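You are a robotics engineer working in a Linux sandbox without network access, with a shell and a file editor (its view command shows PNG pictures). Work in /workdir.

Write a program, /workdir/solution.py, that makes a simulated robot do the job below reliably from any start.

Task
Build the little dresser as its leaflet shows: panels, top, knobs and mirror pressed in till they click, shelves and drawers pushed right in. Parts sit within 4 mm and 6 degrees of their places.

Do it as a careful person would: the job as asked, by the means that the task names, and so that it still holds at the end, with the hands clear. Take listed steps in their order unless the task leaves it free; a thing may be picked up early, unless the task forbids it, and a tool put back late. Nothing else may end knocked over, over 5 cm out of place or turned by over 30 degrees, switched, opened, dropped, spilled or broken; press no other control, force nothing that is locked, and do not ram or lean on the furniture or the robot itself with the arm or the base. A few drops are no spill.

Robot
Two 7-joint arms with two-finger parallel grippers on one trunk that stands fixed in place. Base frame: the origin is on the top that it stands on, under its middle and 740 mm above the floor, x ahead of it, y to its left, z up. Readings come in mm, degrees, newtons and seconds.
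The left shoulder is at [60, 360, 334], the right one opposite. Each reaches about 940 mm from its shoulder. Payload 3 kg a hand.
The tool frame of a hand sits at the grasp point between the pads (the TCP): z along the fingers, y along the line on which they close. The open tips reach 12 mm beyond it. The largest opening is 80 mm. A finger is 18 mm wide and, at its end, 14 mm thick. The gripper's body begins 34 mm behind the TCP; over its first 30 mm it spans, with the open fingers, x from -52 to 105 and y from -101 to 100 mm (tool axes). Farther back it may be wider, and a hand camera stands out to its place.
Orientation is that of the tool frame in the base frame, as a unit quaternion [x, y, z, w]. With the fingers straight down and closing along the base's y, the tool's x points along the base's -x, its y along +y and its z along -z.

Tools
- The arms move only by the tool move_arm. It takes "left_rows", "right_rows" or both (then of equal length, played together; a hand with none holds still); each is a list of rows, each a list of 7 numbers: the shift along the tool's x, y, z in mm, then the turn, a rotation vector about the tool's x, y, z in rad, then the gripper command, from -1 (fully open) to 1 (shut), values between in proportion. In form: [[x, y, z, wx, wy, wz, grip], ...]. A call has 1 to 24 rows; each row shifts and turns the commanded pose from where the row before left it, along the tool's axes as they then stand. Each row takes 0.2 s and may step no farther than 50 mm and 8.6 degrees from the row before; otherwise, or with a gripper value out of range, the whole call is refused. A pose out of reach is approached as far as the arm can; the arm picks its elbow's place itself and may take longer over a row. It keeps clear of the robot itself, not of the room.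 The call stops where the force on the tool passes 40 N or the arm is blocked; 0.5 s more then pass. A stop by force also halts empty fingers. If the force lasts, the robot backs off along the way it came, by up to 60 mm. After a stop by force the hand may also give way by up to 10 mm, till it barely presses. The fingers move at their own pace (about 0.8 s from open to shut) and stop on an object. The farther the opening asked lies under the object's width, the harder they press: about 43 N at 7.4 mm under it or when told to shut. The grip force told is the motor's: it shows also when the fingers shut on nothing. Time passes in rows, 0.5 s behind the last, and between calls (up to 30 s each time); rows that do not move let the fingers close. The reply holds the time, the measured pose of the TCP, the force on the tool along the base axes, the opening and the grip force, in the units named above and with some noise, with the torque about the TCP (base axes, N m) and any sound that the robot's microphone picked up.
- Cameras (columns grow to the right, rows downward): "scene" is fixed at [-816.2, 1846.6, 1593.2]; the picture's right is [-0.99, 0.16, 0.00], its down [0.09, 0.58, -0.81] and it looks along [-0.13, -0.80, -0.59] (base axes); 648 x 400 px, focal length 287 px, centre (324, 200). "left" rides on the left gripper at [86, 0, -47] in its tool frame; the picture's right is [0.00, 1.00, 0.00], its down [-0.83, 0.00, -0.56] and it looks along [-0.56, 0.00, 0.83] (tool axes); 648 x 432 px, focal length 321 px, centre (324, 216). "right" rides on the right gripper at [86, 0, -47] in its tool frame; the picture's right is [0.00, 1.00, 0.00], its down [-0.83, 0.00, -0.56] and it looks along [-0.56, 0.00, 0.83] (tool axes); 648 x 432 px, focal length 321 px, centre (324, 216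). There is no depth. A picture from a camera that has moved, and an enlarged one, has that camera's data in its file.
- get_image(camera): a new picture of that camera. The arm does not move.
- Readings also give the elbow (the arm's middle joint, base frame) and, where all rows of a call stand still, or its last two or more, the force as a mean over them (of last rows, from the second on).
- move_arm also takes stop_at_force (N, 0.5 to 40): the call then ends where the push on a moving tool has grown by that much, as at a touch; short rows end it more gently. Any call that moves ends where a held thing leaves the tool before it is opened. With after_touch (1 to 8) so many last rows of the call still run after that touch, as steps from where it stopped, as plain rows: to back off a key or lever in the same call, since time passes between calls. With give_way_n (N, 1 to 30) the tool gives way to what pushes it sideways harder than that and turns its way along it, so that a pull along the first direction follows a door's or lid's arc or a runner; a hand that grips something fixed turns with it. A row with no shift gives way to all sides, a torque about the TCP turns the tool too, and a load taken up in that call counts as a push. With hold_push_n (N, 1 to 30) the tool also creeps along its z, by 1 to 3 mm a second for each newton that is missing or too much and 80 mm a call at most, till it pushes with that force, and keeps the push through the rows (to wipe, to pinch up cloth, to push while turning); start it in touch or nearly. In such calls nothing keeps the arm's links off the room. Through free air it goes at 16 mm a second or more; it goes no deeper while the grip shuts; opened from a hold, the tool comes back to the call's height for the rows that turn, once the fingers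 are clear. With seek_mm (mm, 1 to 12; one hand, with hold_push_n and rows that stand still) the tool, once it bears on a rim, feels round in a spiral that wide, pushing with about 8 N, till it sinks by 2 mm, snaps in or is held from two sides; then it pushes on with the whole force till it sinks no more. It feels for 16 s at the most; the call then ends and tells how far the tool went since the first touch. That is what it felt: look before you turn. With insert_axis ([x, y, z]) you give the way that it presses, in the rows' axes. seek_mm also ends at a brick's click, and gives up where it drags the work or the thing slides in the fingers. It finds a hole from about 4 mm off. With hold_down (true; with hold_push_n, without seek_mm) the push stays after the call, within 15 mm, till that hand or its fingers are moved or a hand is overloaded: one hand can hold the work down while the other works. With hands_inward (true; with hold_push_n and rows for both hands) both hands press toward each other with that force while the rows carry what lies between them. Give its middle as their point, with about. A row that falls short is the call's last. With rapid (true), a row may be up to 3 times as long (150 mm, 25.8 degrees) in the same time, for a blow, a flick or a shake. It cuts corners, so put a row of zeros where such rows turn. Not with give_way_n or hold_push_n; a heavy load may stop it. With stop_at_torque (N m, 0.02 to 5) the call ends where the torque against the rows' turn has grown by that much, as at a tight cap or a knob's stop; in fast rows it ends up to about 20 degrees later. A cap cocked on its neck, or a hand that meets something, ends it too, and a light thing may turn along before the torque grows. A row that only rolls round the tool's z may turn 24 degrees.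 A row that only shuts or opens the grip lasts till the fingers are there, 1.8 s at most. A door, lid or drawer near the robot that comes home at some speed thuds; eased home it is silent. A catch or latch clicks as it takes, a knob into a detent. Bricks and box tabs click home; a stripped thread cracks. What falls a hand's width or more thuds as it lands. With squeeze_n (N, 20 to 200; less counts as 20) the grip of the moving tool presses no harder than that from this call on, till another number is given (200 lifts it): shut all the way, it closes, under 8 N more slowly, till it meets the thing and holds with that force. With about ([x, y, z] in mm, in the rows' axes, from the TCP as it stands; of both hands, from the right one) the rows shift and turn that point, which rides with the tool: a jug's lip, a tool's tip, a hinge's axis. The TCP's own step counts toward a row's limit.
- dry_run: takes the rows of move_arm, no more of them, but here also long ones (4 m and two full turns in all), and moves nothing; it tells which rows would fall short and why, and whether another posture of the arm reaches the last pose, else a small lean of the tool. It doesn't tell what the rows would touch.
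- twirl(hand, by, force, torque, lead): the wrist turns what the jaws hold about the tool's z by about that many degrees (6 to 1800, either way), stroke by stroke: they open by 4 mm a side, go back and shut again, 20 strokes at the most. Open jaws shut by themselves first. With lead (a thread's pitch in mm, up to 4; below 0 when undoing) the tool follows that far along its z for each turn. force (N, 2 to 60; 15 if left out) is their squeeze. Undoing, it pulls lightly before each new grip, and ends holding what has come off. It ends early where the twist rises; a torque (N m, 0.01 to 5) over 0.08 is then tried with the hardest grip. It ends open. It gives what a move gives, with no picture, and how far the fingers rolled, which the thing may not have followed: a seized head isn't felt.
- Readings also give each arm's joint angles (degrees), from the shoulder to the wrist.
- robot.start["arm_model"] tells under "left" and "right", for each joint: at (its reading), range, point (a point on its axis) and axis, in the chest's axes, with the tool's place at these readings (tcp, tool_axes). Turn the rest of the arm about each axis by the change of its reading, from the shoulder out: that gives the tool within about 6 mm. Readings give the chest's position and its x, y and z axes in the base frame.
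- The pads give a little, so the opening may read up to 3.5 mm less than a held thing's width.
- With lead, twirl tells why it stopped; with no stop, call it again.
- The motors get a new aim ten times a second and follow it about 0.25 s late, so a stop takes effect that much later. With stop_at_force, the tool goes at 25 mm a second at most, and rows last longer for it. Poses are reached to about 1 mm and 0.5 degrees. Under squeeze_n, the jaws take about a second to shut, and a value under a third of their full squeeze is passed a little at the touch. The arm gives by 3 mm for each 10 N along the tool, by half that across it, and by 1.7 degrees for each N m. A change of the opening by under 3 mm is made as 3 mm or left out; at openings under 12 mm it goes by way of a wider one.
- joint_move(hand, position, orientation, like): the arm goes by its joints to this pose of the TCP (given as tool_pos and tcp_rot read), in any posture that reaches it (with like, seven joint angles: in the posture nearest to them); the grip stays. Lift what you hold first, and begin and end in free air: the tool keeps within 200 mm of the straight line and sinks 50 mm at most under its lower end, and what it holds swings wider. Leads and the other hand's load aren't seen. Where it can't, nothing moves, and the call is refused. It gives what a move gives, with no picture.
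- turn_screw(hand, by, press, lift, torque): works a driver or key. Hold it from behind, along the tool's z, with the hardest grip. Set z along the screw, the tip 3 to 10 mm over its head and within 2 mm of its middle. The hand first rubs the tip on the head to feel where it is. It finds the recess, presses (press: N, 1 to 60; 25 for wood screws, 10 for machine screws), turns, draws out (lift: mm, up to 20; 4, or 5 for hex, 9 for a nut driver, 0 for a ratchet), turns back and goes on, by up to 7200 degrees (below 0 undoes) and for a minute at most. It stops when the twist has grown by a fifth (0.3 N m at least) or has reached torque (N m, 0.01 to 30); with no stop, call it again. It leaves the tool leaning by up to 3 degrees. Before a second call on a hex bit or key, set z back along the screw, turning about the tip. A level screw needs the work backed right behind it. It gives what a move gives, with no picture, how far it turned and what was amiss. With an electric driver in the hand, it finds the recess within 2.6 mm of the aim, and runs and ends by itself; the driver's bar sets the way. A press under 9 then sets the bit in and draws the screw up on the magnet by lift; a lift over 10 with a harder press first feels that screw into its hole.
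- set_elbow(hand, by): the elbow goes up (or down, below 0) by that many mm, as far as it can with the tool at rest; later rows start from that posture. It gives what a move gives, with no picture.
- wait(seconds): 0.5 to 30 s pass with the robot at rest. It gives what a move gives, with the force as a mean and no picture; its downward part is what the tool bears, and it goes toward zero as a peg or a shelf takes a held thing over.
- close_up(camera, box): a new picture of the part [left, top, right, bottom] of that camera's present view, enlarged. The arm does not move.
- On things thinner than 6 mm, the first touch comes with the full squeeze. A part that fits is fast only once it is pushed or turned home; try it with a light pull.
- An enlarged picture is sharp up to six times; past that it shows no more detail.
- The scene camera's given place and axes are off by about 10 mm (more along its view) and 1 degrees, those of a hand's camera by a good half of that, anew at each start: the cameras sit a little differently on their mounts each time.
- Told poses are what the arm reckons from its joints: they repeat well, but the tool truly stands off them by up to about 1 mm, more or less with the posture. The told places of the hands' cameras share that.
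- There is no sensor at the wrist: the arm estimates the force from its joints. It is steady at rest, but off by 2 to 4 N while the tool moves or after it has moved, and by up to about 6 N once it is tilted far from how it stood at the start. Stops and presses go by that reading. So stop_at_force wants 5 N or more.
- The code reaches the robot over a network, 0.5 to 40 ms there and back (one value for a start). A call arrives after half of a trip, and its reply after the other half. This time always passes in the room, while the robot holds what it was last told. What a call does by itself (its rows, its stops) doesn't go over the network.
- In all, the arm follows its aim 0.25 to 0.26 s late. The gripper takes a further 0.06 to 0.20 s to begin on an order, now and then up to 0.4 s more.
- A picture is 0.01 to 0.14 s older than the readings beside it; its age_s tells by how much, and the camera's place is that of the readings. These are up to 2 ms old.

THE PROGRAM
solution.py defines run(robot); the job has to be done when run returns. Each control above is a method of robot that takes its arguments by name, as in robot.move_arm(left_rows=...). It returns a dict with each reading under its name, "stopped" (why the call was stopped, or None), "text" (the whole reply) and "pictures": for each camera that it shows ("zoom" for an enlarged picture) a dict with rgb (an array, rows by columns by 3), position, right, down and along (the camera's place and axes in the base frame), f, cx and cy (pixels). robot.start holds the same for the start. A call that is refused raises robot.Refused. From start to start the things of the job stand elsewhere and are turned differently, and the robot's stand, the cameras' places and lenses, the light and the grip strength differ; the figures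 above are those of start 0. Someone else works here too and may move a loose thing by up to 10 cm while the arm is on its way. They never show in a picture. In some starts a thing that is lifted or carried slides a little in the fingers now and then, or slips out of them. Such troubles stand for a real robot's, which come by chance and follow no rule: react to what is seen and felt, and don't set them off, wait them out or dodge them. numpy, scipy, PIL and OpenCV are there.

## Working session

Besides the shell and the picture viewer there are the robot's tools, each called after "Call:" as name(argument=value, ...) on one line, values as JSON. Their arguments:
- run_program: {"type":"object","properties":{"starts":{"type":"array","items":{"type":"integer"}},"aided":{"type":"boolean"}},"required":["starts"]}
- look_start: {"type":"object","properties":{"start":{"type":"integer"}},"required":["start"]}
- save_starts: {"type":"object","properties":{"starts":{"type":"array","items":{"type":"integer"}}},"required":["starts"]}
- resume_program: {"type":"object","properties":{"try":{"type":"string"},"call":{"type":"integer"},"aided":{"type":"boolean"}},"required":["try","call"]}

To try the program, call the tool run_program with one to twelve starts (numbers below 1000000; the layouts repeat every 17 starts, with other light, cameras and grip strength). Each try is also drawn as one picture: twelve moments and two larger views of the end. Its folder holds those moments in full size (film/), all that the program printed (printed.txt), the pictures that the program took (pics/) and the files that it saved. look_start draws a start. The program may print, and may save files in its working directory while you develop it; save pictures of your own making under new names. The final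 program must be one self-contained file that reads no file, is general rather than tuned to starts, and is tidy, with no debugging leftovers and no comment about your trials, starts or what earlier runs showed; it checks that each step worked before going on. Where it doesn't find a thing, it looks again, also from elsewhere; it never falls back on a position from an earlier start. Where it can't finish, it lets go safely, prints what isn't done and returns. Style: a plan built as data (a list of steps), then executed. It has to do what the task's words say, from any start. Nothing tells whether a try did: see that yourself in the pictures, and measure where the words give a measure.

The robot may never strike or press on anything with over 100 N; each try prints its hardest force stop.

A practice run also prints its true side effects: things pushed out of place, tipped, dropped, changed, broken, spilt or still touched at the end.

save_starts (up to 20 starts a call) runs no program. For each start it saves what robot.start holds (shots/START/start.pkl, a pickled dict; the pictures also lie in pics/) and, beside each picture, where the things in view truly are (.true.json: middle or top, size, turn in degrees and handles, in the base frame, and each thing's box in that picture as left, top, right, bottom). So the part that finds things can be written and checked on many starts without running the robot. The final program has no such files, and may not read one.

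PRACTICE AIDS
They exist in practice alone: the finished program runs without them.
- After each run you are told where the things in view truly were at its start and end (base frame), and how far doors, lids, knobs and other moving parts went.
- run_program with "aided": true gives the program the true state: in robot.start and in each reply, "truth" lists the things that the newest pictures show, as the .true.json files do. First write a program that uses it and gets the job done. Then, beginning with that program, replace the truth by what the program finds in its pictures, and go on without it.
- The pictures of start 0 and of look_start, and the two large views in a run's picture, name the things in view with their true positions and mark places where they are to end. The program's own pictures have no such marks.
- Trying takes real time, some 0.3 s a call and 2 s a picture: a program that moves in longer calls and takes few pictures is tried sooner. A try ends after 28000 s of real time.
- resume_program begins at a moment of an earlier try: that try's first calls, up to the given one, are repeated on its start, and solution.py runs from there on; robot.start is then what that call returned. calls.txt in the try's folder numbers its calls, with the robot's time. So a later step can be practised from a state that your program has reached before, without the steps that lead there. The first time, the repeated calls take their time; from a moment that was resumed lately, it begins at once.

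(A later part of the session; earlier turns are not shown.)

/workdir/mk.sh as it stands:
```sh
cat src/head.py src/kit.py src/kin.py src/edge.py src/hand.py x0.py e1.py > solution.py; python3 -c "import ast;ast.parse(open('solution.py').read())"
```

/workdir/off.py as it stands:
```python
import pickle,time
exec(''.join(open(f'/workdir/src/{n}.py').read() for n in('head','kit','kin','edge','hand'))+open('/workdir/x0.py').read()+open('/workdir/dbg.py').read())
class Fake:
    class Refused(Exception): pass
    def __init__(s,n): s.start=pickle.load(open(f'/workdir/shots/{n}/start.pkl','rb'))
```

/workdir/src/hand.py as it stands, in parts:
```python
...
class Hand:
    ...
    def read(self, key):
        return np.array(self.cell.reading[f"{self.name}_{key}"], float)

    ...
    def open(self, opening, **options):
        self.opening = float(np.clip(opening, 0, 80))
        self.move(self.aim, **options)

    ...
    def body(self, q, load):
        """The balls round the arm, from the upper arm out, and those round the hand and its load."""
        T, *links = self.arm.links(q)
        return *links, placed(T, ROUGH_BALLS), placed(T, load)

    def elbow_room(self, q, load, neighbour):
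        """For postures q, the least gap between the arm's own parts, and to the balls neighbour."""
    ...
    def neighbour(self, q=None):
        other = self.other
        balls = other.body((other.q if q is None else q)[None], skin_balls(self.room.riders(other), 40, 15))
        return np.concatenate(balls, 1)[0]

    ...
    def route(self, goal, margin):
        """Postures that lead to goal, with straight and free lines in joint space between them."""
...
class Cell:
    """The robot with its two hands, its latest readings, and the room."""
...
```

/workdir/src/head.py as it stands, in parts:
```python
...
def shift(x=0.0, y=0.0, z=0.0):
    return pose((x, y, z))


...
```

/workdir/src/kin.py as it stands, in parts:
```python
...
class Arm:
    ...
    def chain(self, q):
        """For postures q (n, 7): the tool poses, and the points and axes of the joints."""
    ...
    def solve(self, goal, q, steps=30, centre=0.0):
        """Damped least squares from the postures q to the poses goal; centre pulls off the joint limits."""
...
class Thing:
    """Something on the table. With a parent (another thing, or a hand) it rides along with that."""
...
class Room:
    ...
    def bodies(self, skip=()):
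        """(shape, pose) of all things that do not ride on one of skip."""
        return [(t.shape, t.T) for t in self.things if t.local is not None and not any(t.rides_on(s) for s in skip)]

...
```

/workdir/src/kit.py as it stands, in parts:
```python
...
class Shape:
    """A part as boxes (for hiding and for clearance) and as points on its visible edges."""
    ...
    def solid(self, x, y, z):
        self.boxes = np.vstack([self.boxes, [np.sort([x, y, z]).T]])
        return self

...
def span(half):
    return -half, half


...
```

View /workdir/pics/m1.png

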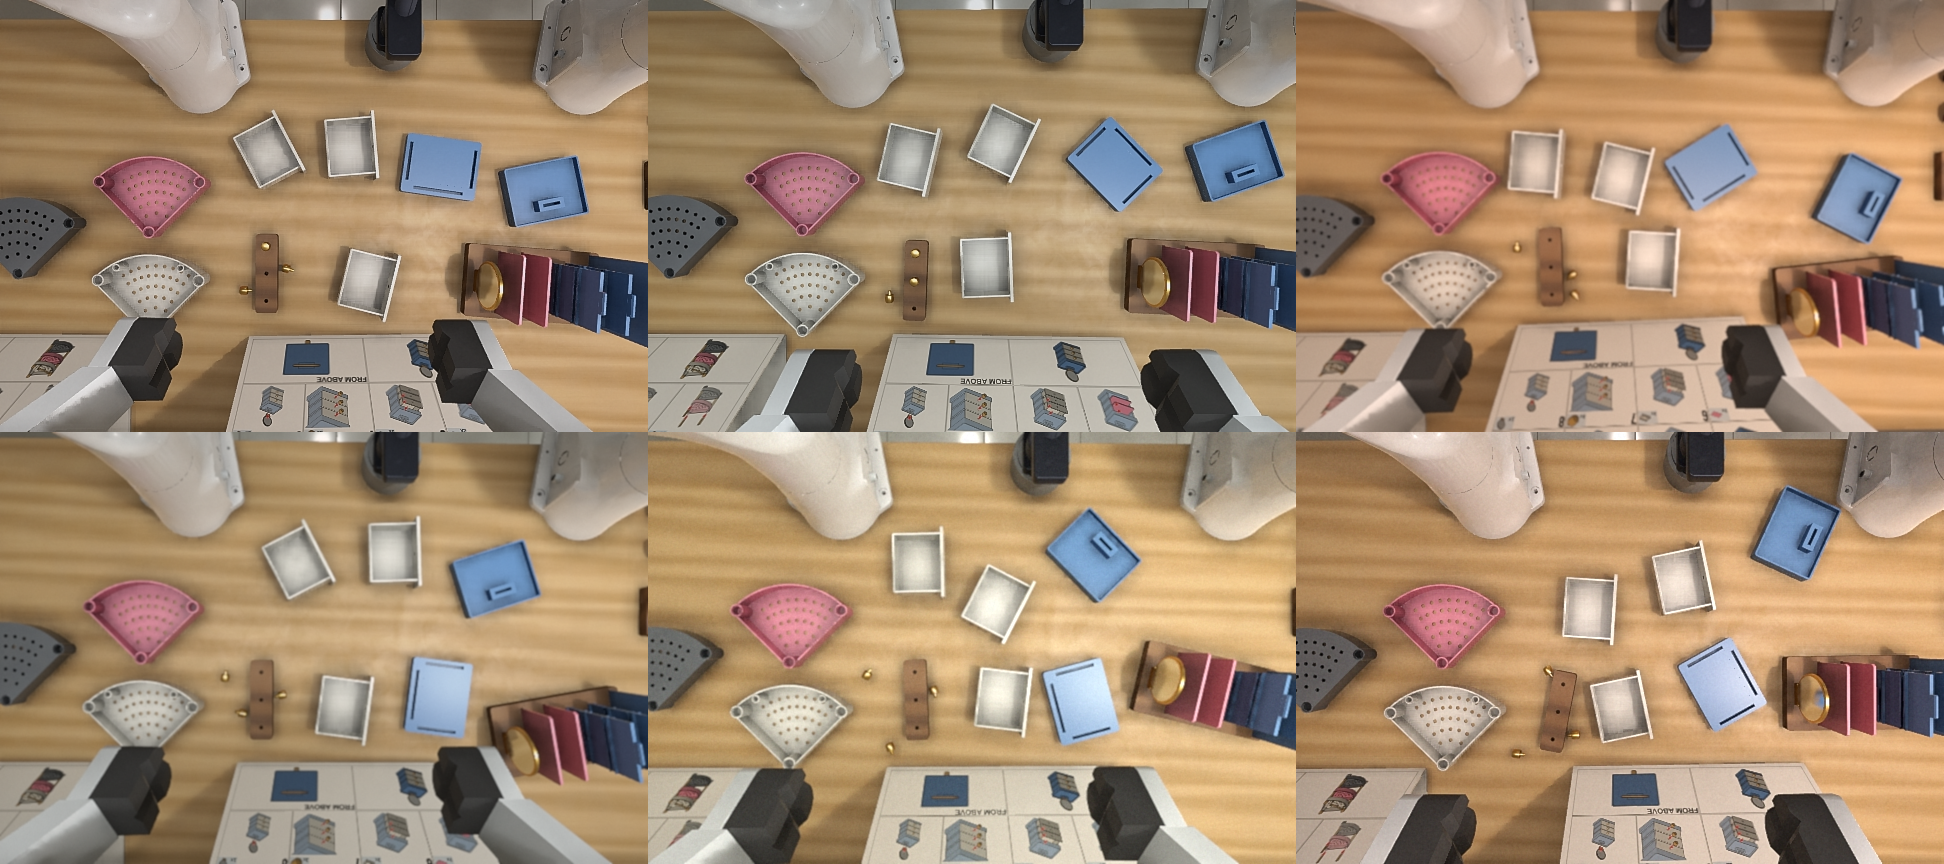

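```bash
cd /workdir; cat > t2.py <<'EOF'
exec(open('off.py').read())
c=Cell(Fake(16)); L,h=c.hands
c.room.things.append(Thing('lid',Shape().solid((100,770),span(1500),(0,200)).solid((530,770),span(1500),(0,270)),np.eye(4)))
q=np.array([h.q,h.rest]); print(np.degrees(q),h.T[:3,3])
e=np.empty((0,4))
for z in (0,30,60,140,250):
    qq=h.arm.solve(shift(z=z)@h.arm.chain(q)[0],q)[0]
    print(z,c.room.gap(np.concatenate(h.body(qq,e)[1:],1),c.room.bodies([h])),h.elbow_room(qq,e,h.neighbour(L.rest)))
EOF
python3 t2.py
```

```text
[[ 34.9  19.1   4.7 103.6  -1.9  57.3  40.3]
 [  0.  -50.    0.  115.    0.  110.    0. ]] [553.4  42.4 260.8]
0 [-23.04  45.  ] [143.16 102.1 ]
30 [ 6.96 45.  ] [140.81  97.91]
60 [36.94 45.  ] [138.18  93.49]
140 [45. 45.] [129.63  74.68]
250 [45. 45.] [112.92  -3.33]
```

```bash
cd /workdir; cat runs/022_start16/calls.txt; cat >> t2.py <<'EOF'
print(L.T[:3,3]); r=h.route(np.r_[h.rest[:6],h.q[6]],30); print(np.degrees(r)); 
for a,b in zip(r,r[1:]):
    qq=np.linspace(a,b,8); print(h.arm.chain(qq)[0][:,:3,3].round()); print(h.elbow_room(qq,e,h.neighbour()))
EOF
python3 t2.py | tail -32
```

```text
1 2.5 s joint_move
[[ 34.9  19.1   4.7 103.6  -1.9  57.3  40.3]
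 [  0.  -50.    0.  115.    0.  110.    0. ]] [553.4  42.4 260.8]
0 [-23.04  45.  ] [143.16 102.1 ]
30 [ 6.96 45.  ] [140.81  97.91]
60 [36.94 45.  ] [138.18  93.49]
140 [45. 45.] [129.63  74.68]
250 [45. 45.] [112.92  -3.33]
[192.5 758.5 258.2]
[[ 34.9  19.1   4.7 103.6  -1.9  57.3  40.3]
 [  0.  -50.    0.  115.    0.  110.   40.3]]
[[ 554.   43.  261.]
 [ 566.  -25.  343.]
 [ 558.  -96.  418.]
 [ 533. -165.  484.]
 [ 490. -230.  541.]
 [ 433. -285.  586.]
 [ 365. -329.  618.]
 [ 290. -360.  639.]]
[143.16 138.18 132.44 125.98 118.86 111.13 102.83  94.04]
```

```bash
cd /workdir; cat >> x0.py <<'EOF'
_call=Cell.call
def _c(s,control,**kw):
    try: return _call(s,control,**kw)
    except s.robot.Refused as e:
        print('REFUSED',control,str(e)[:200],{k:np.round(v,2).tolist() if k!='hand' else v for k,v in kw.items() if 'rows' not in k},[np.round(np.degrees(h.q)).tolist() for h in s.hands]); raise
Cell.call=_c
EOF
sh mk.sh
```

```text
(no output)
```

Call:
run_program(starts=[16], aided=true)

```text
start 16: the program crashed; ended at 3 s after 5 calls; force stops 0; side effects: none; picture: runs/023_start16/film.png
truly, at the start (base frame, mm): dresser plinth middle [398.0, 364.0, 9.0], turned 48.0 degrees; slide-in shelf middle [520.0, 578.0, 49.0], turned 9.0 degrees; slide-in shelf middle [527.0, 538.0, 49.0], turned 9.0 degrees; little drawer middle [196.0, 232.0, 19.0], turned -145.0 degrees; little drawer middle [354.0, 188.0, 19.0], turned 177.0 degrees; back panel middle [500.0, 700.0, 80.0], turned 9.0 degrees; side panel middle [507.0, 659.0, 80.0], turned -81.0 degrees; side panel middle [513.0, 619.0, 80.0], turned -81.0 degrees; dresser top middle [219.0, 574.0, 14.0], turned -9.0 degrees; drawer knob middle [481.0, 5.0, 8.0], turned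 -87.0 degrees; round mirror middle [534.0, 498.0, 57.0], turned 9.0 degrees; dish divider middle [265.0, 795.0, 35.0], turned -180.0 degrees; brush cup middle [155.0, 807.0, 23.0], turned -90.0 degrees; dish divider middle [265.0, 835.0, 35.0], turned -180.0 degrees; dish divider middle [265.0, 875.0, 35.0], turned -180.0 degrees; brush cup middle [80.0, 807.0, 23.0], turned -90.0 degrees
truly, at the end (base frame, mm): dresser plinth middle [398.0, 364.0, 9.0], turned 48.0 degrees; slide-in shelf middle [520.0, 578.0, 49.0], turned 9.0 degrees; slide-in shelf middle [527.0, 538.0, 49.0], turned 9.0 degrees; little drawer middle [196.0, 232.0, 19.0], turned -145.0 degrees; little drawer middle [354.0, 188.0, 19.0], turned 177.0 degrees; back panel middle [500.0, 700.0, 80.0], turned 9.0 degrees; side panel middle [507.0, 659.0, 80.0], turned -81.0 degrees; side panel middle [513.0, 619.0, 80.0], turned -81.0 degrees; dresser top middle [219.0, 574.0, 14.0], turned -9.0 degrees; round mirror middle [534.0, 498.0, 57.0], turned 9.0 degrees; dish divider middle [265.0, 795.0, 35.0], turned -180.0 degrees; brush cup middle [155.0, 807.0, 23.0], turned -90.0 degrees; dish divider middle [265.0, 835.0, 35.0], turned -180.0 degrees; dish divider middle [265.0, 875.0, 35.0], turned -180.0 degrees; brush cup middle [80.0, 807.0, 23.0], turned -90.0 degrees; divider block middle [265.0, 855.0, 9.0], turned -90.0 degrees
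REFUSED joint_move it found no way there; nothing moved {'hand': 'right', 'position': [289.85, -359.71, 638.52], 'orientation': [0.34, 0.94, 0.02, 0.04], 'like': [0.0, -50.0, 0.0, 115.0, 0.0, 110.0, 40.3]} [[-74.0, -16.0, 3.0, 148.0, 1.0, 48.0, -72.0], [18.0, -15.0, 2.0, 109.0, -1.0, 84.0, 40.0]]
REFUSED joint_move it found no way there; nothing moved {'hand': 'right', 'position': [289.85, -359.71, 638.52], 'orientation': [0.34, 0.94, 0.02, 0.04], 'like': [0.0, -50.0, 0.0, 115.0, 0.0, 110.0, 40.3]} [[-74.0, -16.0, 3.0, 148.0, 1.0, 48.0, -72.0], [18.0, -15.0, 2.0, 109.0, -1.0, 84.0, 40.0]]
REFUSED joint_move it found no way there; nothing moved {'hand': 'right', 'position': [289.85, -359.71, 638.52], 'orientation': [0.34, 0.94, 0.02, 0.04], 'like': [0.0, -50.0, 0.0, 115.0, 0.0, 110.0, 40.3]} [[-74.0, -16.0, 3.0, 148.0, 1.0, 48.0, -72.0], [18.0, -15.0, 2.0, 109.0, -1.0, 84.0, 40.0]]
REFUSED joint_move it found no way there; nothing moved {'hand': 'right', 'position': [289.85, -359.71, 638.52], 'orientation': [0.34, 0.94, 0.02, 0.04], 'like': [0.0, -50.0, 0.0, 115.0, 0.0, 110.0, 40.3]} [[-74.0, -16.0, 3.0, 148.0, 1.0, 48.0, -72.0], [18.0, -15.0, 2.0, 109.0, -1.0, 84.0, 40.0]]
Traceback (most recent call last):
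  File "solution.py", line 809, in run
    h.other.park()
    ~~~~~~~~~~~~^^
  File "solution.py", line 703, in park
    self.travel(np.r_[self.rest[:6], self.q[6]])
    ~~~~~~~~~~~^^^^^^^^^^^^^^^^^^^^^^^^^^^^^^^^^
  File "solution.py", line 689, in travel
    raise Trouble(f"the {self.name} arm found no free way")
<run_path>.Trouble: the right arm found no free way
```

```bash
cd /workdir && ls && wc -l src/*.py *.py && cat mk.sh
```

```text
M6.pkl
am6.py
c1.py
c2.py
dbg.py
e1.py
e_data.py
k0.py
lib0.py
lib1.py
lib2.py
mk.sh
mont.py
off.py
pics
runs
shots
solution.py
src
start0
t1.py
t2.py
tab.py
vd.py
vw.py
x0.py
   135 src/edge.py
   253 src/hand.py
    68 src/head.py
   156 src/kin.py
   119 src/kit.py
     1 am6.py
    28 c1.py
    30 c2.py
    58 dbg.py
    50 e1.py
    50 e_data.py
   282 k0.py
    49 lib0.py
    35 lib1.py
    44 lib2.py
    12 mont.py
     5 off.py
   841 solution.py
    30 t1.py
    11 t2.py
     8 tab.py
     9 vd.py
     7 vw.py
    60 x0.py
  2341 total
cat src/head.py src/kit.py src/kin.py src/edge.py src/hand.py x0.py e1.py > solution.py; python3 -c "import ast;ast.parse(open('solution.py').read())"
```

```bash
cd /workdir && cat src/head.py src/kit.py src/kin.py
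```

```text
import itertools

import cv2
import numpy as np
from scipy import ndimage
from scipy.optimize import least_squares
from scipy.sparse.csgraph import dijkstra
from scipy.spatial.transform import Rotation as Rot


# ---------------------------------------------------------------- geometry

def unit(v):
    v = np.asarray(v, float)
    return v / np.linalg.norm(v, axis=-1, keepdims=True)


def pose(p=(0, 0, 0), R=np.eye(3)):
    T = np.eye(4)
    T[:3, :3], T[:3, 3] = R, p
    return T


def shift(x=0.0, y=0.0, z=0.0):
    return pose((x, y, z))


def turn(axis, degrees):
    return pose(R=Rot.from_euler(axis, degrees, degrees=True).as_matrix())


def twist(v):
    """The pose of a shift (mm) and a rotation vector (degrees)."""
    return pose(v[:3], Rot.from_rotvec(v[3:6], degrees=True).as_matrix())


def untwist(T):
    return np.r_[T[:3, 3], Rot.from_matrix(T[:3, :3]).as_rotvec(degrees=True)]


def apply(T, points):
    return np.asarray(points, float) @ T[:3, :3].T + T[:3, 3]


inv = np.linalg.inv


def between(A, B, step=30.0, angle=8.0):
    """The poses after A up to B, in even steps of at most step mm and angle degrees."""
    spin = Rot.from_matrix(A[:3, :3].T @ B[:3, :3]).as_rotvec()
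    d = B[:3, 3] - A[:3, 3]
    n = int(max(1, np.ceil(np.linalg.norm(d) / step), np.ceil(np.degrees(np.linalg.norm(spin)) / angle)))
    return [pose(A[:3, 3] + d * k / n, A[:3, :3] @ Rot.from_rotvec(spin * k / n).as_matrix()) for k in range(1, n + 1)]


def trace(poses, step=30.0, angle=8.0):
    """A polyline of poses, filled in."""
    return [poses[0]] + [T for A, B in zip(poses, poses[1:]) for T in between(A, B, step, angle)]


def carried(Ts, points):
    """The points as they lie in each of the frames Ts."""
    Ts = np.asarray(Ts)
    return points @ Ts[:, :3, :3].transpose(0, 2, 1) + Ts[:, None, :3, 3]


class Trouble(Exception):
    """Something did not go as planned."""


# ---------------------------------------------------------------- the parts
# Each part goes into its seat along its own -z. The dresser's frame is the plinth's: y to the back, z up.

class Shape:
    """A part as boxes (for hiding and for clearance) and as points on its visible edges."""

    def __init__(self):
        self.boxes, self.points, self.tangents = np.empty((0, 2, 3)), np.empty((0, 3)), np.empty((0, 3))

    def solid(self, x, y, z):
        self.boxes = np.vstack([self.boxes, [np.sort([x, y, z]).T]])
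        return self

    def line(self, a, b, trim=0.5):
        a, b = np.array(a, float), np.array(b, float)
        length = np.linalg.norm(b - a)
        n = int(np.clip(1.6 * np.sqrt(length), 2, 30))
        along = np.linspace(trim, length - trim, n + 2)[1:-1, None]
        self.points = np.vstack([self.points, a + along * unit(b - a)])
        self.tangents = np.vstack([self.tangents, np.tile(unit(b - a), (n, 1))])
        return self

    def lines(self, x, y, z, trim=0.5):
        """Parallel edges: one of x, y, z is a tuple (their span), the others are numbers or lists of numbers."""
        choices = [[v] if isinstance(v, tuple) else [(c, c) for c in np.atleast_1d(v)] for v in (x, y, z)]
        for spans in itertools.product(*choices):
            self.line(*np.transpose(spans), trim)
        return self

    def frame(self, x, y, z, trim=0.5):
        """The sides of rectangles: two of x, y, z are tuples."""
        for k in [k for k, v in enumerate((x, y, z)) if isinstance(v, tuple)]:
            self.lines(*[list(v) if i == k else v for i, v in enumerate((x, y, z))], trim)
        return self

    def ring(self, centre, u, v, n=24):
        a = np.linspace(0, 2 * np.pi, n, endpoint=False)[:, None]
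        self.points = np.vstack([self.points, centre + np.cos(a) * u + np.sin(a) * v])
        self.tangents = np.vstack([self.tangents, unit(np.cos(a) * v - np.sin(a) * u)])
        return self

    def add(self, other, T):
        """Joins another shape, placed at T with its axes parallel to these."""
        self.boxes = np.vstack([self.boxes, np.sort(apply(T, other.boxes), 1)])
        self.points = np.vstack([self.points, apply(T, other.points)])
        self.tangents = np.vstack([self.tangents, other.tangents @ T[:3, :3].T])
        return self

    def skin(self, spacing):
        """Points on the faces of the boxes."""
        out = []
        for lo, hi in self.boxes:
            grid = np.array(list(itertools.product(*[np.linspace(a, b, 1 + int(np.ceil((b - a) / spacing))) for a, b in zip(lo, hi)])))
            out.append(grid[(np.isclose(grid, lo) | np.isclose(grid, hi)).any(1)])
        return np.vstack(out)


def span(half):
    return -half, half


def panel(half, foot, head):
    s = Shape().solid(span(half), span(2.5), (0, 122)).solid(span(foot), span(2.5), (-9, 0)).solid(span(head), span(2.5), (122, 128))
    s.lines([-half, half], [-2.5, 2.5], (0, 122)).lines([-half, half], span(2.5), [0, 122])
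    s.lines((-half, -head), [-2.5, 2.5], 122).lines((head, half), [-2.5, 2.5], 122).lines([-head, head], span(2.5), 122)
    return s.lines([-head, head], [-2.5, 2.5], (122, 127.5)).frame(span(head - 1.2), span(1.3), 130, 0.2)


def side_panel():
    s = panel(44, 35, 16)
    for low, high, edge in ((4, 7, 7), (35.5, 38.5, 35.5), (43.3, 46.3, 46.3), (77.5, 80.5, 77.5), (85.3, 88.3, 88.3)):
        s.solid(span(44), span(6.5), (low, high)).lines(span(44), [-6.5, 6.5], edge)
        s.lines([-44, 44], (2.5, 6.5), edge).lines([-44, 44], (-6.5, -2.5), edge)
    return s


def drawer():
    s = Shape().solid(span(61), (0, 37), (-5, 0)).solid(span(51.4), (0, 3), (-88.7, -5)).solid(span(51.4), (0, 33), (-88.7, -85.5))
    s.solid((48.5, 51.4), (0, 33), (-88.7, -5)).solid((-51.4, -48.5), (0, 33), (-88.7, -5))
    s.frame(span(61), (0, 37), 0, 2).lines(span(61), 37, -5, 2).lines([-61, 61], (0, 37), -5, 2)
    s.lines([-51.4, -48.5, 48.5, 51.4], 33, (-85.5, -5)).lines(span(48.5), 33, [-85.5, -87.5]).lines([-51.4, 51.4], 0, (-85.5, -5))
    return s.ring((0, 18.5, 0), (3.35, 0, 0), (0, 3.35, 0), 16)


def top():
    s = Shape().solid(span(68), span(54), (0, 12)).solid(span(23), (14, 34), (12, 28))
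    for sign in (-1, 1):
        s.solid((65 * sign, 68 * sign), span(54), (12, 22)).solid(span(68), (51 * sign, 54 * sign), (12, 22))
    s.frame(span(68), span(54), [0, 22], 6).frame(span(65), span(51), [12, 22], 4).lines([-23, 23], [14, 34], (12, 28))
    return s.frame(span(23), (14, 34), [12, 28]).frame(span(15.3), (21.2, 26.8), 28)


def mirror():
    s = Shape().solid(span(15), span(2.5), (-12, 0)).solid(span(20), span(3), (0, 12))
    s.solid(span(38), span(3), (35, 59)).solid(span(28), span(3), (19, 75)).solid(span(12), span(3), (9, 85))
    for y in (-3, 3):
        s.ring((0, y, 47), (40, 0, 0), (0, 0, 40), 60)
    return s


def leaflet():
    """A board that leans back along y, on a stand."""
    s = Shape()
    for k in range(14):
        s.solid(span(210), (10 * k - 97, 97 if k < 1 else 97 - 4 * k), (19 * k, 19 * k + 19))
    return s


PLINTH = Shape().solid(span(68), span(54), (0, 18)).frame(span(68), span(54), [0, 18], 6).frame(span(45.3), (41.2, 46.8), 18)
PLINTH.frame((56.2, 61.8), (-38.3, 32.3), 18).frame((-61.8, -56.2), (-38.3, 32.3), 18)
BACK, SIDE, TOP, DRAWER, MIRROR, LEAFLET = panel(61.5, 45, 20), side_panel(), top(), drawer(), mirror(), leaflet()
SHELF = Shape().solid(span(56), span(2), (0, 88)).frame(span(56), [-2, 2], (0, 88), 3)
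SHELF.lines([-56, 56], span(2), [3, 85]).lines([-53, 53], span(2), 88)
KNOB = Shape().solid(span(7.5), span(7.5), (0, 14.5)).solid(span(3), span(3), (-8, 0))
FINGER = Shape().solid(span(9.6), (-0.3, 15), (-12, 12.5)).solid(span(11.5), (-0.3, 27), (-40, -9))
PANEL_BLOCK = Shape().solid(span(66), span(118), (0, 19)).frame(span(66), span(118), [0, 19], 6)
KNOB_BLOCK = Shape().solid(span(20), span(72), (0, 17)).frame(span(20), span(72), [0, 17], 5)


# ---------------------------------------------------------------- arms, and the room round them

class Arm:
    """Kinematics of one arm, from the screw axes that the robot tells."""

    def __init__(self, model, chest_pos, chest_axes):
        A, o = np.array(chest_axes, float).T, np.array(chest_pos, float)
        self.at = np.radians(model["at"])
        self.lo, self.hi = np.radians(model["range"]).T
        self.points = np.array(model["point"]) @ A.T + o
        self.axes = unit(np.array(model["axis"]) @ A.T)
        self.home = pose(A @ model["tcp"] + o, Rot.from_matrix(A @ np.array(model["tool_axes"]).T).as_matrix())
        self.K = np.array([np.cross(np.eye(3), a) for a in self.axes])
        self.KK = self.K @ self.K
        self.forearm = np.sign(self.axes[4] @ (self.points[4] - self.points[3]))
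        x, y, z = self.points[0]
        self.column = np.array([[x - 30, y, 30, 105]] + [[x, y, h, 70] for h in np.linspace(120, z - 50, 4)])

    def chain(self, q):
        """For postures q (n, 7): the tool poses, and the points and axes of the joints."""
        n = len(q)
        R, t = np.tile(np.eye(3), (n, 1, 1)), np.zeros((n, 3))
        points, axes = np.empty((n, 7, 3)), np.empty((n, 7, 3))
        s, c = np.sin(q - self.at), 1 - np.cos(q - self.at)
        for j in range(7):
            points[:, j], axes[:, j] = R @ self.points[j] + t, R @ self.axes[j]
            R = R @ (np.eye(3) + s[:, j, None, None] * self.K[j] + c[:, j, None, None] * self.KK[j])
            t = points[:, j] - R @ self.points[j]
        T = np.tile(np.eye(4), (n, 1, 1))
        T[:, :3, :3], T[:, :3, 3] = R @ self.home[:3, :3], R @ self.home[:3, 3] + t
        return T, points, axes

    def solve(self, goal, q, steps=30, centre=0.0):
        """Damped least squares from the postures q to the poses goal; centre pulls off the joint limits."""
        q = np.array(q, float)
        mid, half = (self.hi + self.lo) / 2, (self.hi - self.lo) / 2
        for i in range(steps + 1):
            T, points, axes = self.chain(q)
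            turn = Rot.from_matrix(goal[..., :3, :3] @ T[:, :3, :3].transpose(0, 2, 1)).as_rotvec()
            err = np.hstack([(goal[..., :3, 3] - T[:, :3, 3]) / 300, turn])
            size = np.linalg.norm(err, axis=1, keepdims=True)
            if i == steps or (not centre and size.max() < 1e-3):
                return q, size[:, 0] < 4e-3
            J = np.concatenate([np.cross(axes, T[:, None, :3, 3] - points) / 300, axes], 2)
            inverse = np.linalg.solve(J.transpose(0, 2, 1) @ J + (1e-3 + 0.02 * size[..., None]) * np.eye(6), J.transpose(0, 2, 1))
            dq = (err[:, None] @ inverse)[:, 0]
            if centre and i < steps - 5:
                pull = -centre * ((q - mid) / half) ** 7
                dq += pull - (pull[:, None] @ J @ inverse)[:, 0]
            dq /= np.maximum(1, np.abs(dq).max(1, keepdims=True) / 0.5)
            q = np.clip(q + dq, self.lo, self.hi)

    def slack(self, q):
        """Degrees left to the nearest joint limit."""
        return np.degrees(np.minimum(q - self.lo, self.hi - q).min(-1))

    def links(self, q):
        """The tool poses, and balls (x, y, z, radius) round the upper arm, the forearm and the wrist."""
        T, p, a = self.chain(q)
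        shoulder, elbow, wrist, fore = p[:, 0], p[:, 3], p[:, 4], self.forearm * a[:, 4]
        tool = lambda back: T[:, :3, 3] - back * T[:, :3, 2]
        upper = [(shoulder + k * a[:, 1], 68) for k in (-60, 60)] + [(shoulder + k * (p[:, 2] - shoulder), 65) for k in (0.35, 0.6, 0.85)]
        lower = [(elbow + k * a[:, 3], 66) for k in (-55, 55)] + [(wrist - 280 * fore, 64), (wrist - 200 * fore, 64)]
        lower += [(wrist - k * fore + side * a[:, 5], 40) for k in (140, 75) for side in (-72, 72)]
        end = [(wrist + k * a[:, 5], 54) for k in (-72, 0, 72)] + [((wrist + tool(207)) / 2, 52), (tool(190), 50), (tool(240), 50)]
        return T, *(np.stack([np.c_[c, np.full(len(c), r)] for c, r in balls], 1) for balls in (upper, lower, end))


def finger_balls(opening):
    """Balls (x, y, z, radius) round the two fingers, in the tool's frame."""
    one = [(x, y, z, 3.5) for x in (-6.5, -2, 2, 6.5) for y in (3, 7, 11.5) for z in (9.5, 5, 0, -5) if abs(x) > 3 or y > 10 or z > 9]
    one += [(x, y, z, 6) for x in (-5, 5) for y, z in ((12, -10), (15, -16), (19, -23), (21, -30), (7, -29))]
    return np.array([(x, sign * (y + opening / 2), z, r) for x, y, z, r in one for sign in (-1, 1)])


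HAND_BALLS = np.array(
    [(x, y, -43, 12) for x in (-11, 11) for y in np.linspace(-92, 92, 15)]
    + [(0, y, z, r) for y in np.linspace(-78, 78, 7) for z, r in ((-62, 28), (-86, 30))]
    + [(-42, y, z, 14) for y in (-14, 0, 14) for z in (-49, -66)]
    + [(x, y, z, 13) for x, z in ((93, -53), (100, -63), (84, -58), (90, -70)) for y in (-5, 5)]
    + [(x, 0, -60 - 0.42 * (90 - x), 11) for x in (45, 58, 71)]
    + [(0, 0, -125, 49), (0, 0, -155, 49), (44, 44, -118, 32), (44, -44, -118, 32), (0, 75, -110, 28), (0, -75, -110, 28)])


ROUGH_BALLS = np.array([(0, y, -8, 22) for y in (-40, -14, 14, 40)] + [(0, y, -64, 38) for y in (-74, -25, 25, 74)]
                       + [(-38, 0, -58, 27), (90, 0, -61, 24), (55, 0, -75, 22), (0, 0, -135, 52), (20, 50, -118, 48), (20, -50, -118, 48)])
MAST = np.array([(-90, 0, z, 45) for z in range(40, 850, 60)] + [(-90, 0, 880, 90)])


def placed(Ts, balls):
    return np.concatenate([carried(Ts, balls[:, :3]), np.tile(balls[:, 3:], (len(Ts), 1, 1))], 2)


def ball_gap(a, b):
    """For each set of balls in a, the least distance to the balls b."""
    d = np.linalg.norm(a[..., :, None, :3] - b[..., None, :, :3], axis=-1) - a[..., :, None, 3] - b[..., None, :, 3]
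    return d.min((-1, -2))


class Thing:
    """Something on the table. With a parent (another thing, or a hand) it rides along with that."""

    def __init__(self, name, shape, T=None, parent=None):
        self.name, self.shape, self.local, self.parent = name, shape, T, parent
        self.joined = False

    @property
    def T(self):
        return self.local if self.parent is None else self.parent.T @ self.local

    def rides_on(self, other):
        return other is self or other is self.parent or isinstance(self.parent, Thing) and self.parent.rides_on(other)

    def put(self, T, parent=None):
        self.local, self.parent = T if parent is None else inv(parent.T) @ T, parent


class Room:
    """What the arms have to keep clear of: the table, known things, and a distance field of unknown clutter."""

    CORNER, CELL, CELLS = np.array([0.0, -750, 0]), 5.0, (156, 380, 30)

    def __init__(self):
        self.things = [Thing("wall", Shape().solid((770, 900), span(2000), (0, 2000)), np.eye(4)),
                       Thing("side wall", Shape().solid(span(2000), (-200, 0), (0, 2000)), shift(y=-610))]
        self.clutter = np.full(self.CELLS, 200.0)

    def bodies(self, skip=()):
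        """(shape, pose) of all things that do not ride on one of skip."""
        return [(t.shape, t.T) for t in self.things if t.local is not None and not any(t.rides_on(s) for s in skip)]

    def riders(self, base):
        """(shape, pose in the frame of base) of all that rides on base, a thing or a hand."""
        back = inv(base.T)
        return [(t.shape, back @ t.T) for t in self.things if t.local is not None and t.rides_on(base)]

    def gap(self, balls, bodies, floor=True, lift=0.0):
        """For each set of balls (n, m, 4), the least distance to the bodies, the clutter and the table (taken lift lower)."""
        centres, radii = balls[..., :3], balls[..., 3]
        least = np.full(radii.shape, 45.0)
        if floor:
            cell = np.rint((centres - self.CORNER) / self.CELL).astype(int)
            kept = np.clip(cell, 0, np.array(self.CELLS) - 1)
            beyond = self.CELL * np.linalg.norm(cell - kept, axis=-1)
            least = np.minimum(least, np.minimum(centres[..., 2] + lift, np.hypot(self.clutter[tuple(np.moveaxis(kept, -1, 0))], beyond)) - radii)
        for shape, T in bodies:
            local = (centres - T[:3, 3]) @ T[:3, :3]
            outside = np.maximum(shape.boxes[:, 0].min(0) - local, local - shape.boxes[:, 1].max(0)).max(-1) - radii
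            near = outside < least
            if near.any():
                d = np.maximum(shape.boxes[:, 0] - local[near][:, None], local[near][:, None] - shape.boxes[:, 1])
                d = np.linalg.norm(np.maximum(d, 0), axis=2) + np.minimum(d.max(2), 0)
                least[near] = np.minimum(least[near], d.min(1) - radii[near])
        return least.min(-1, initial=45.0)
```

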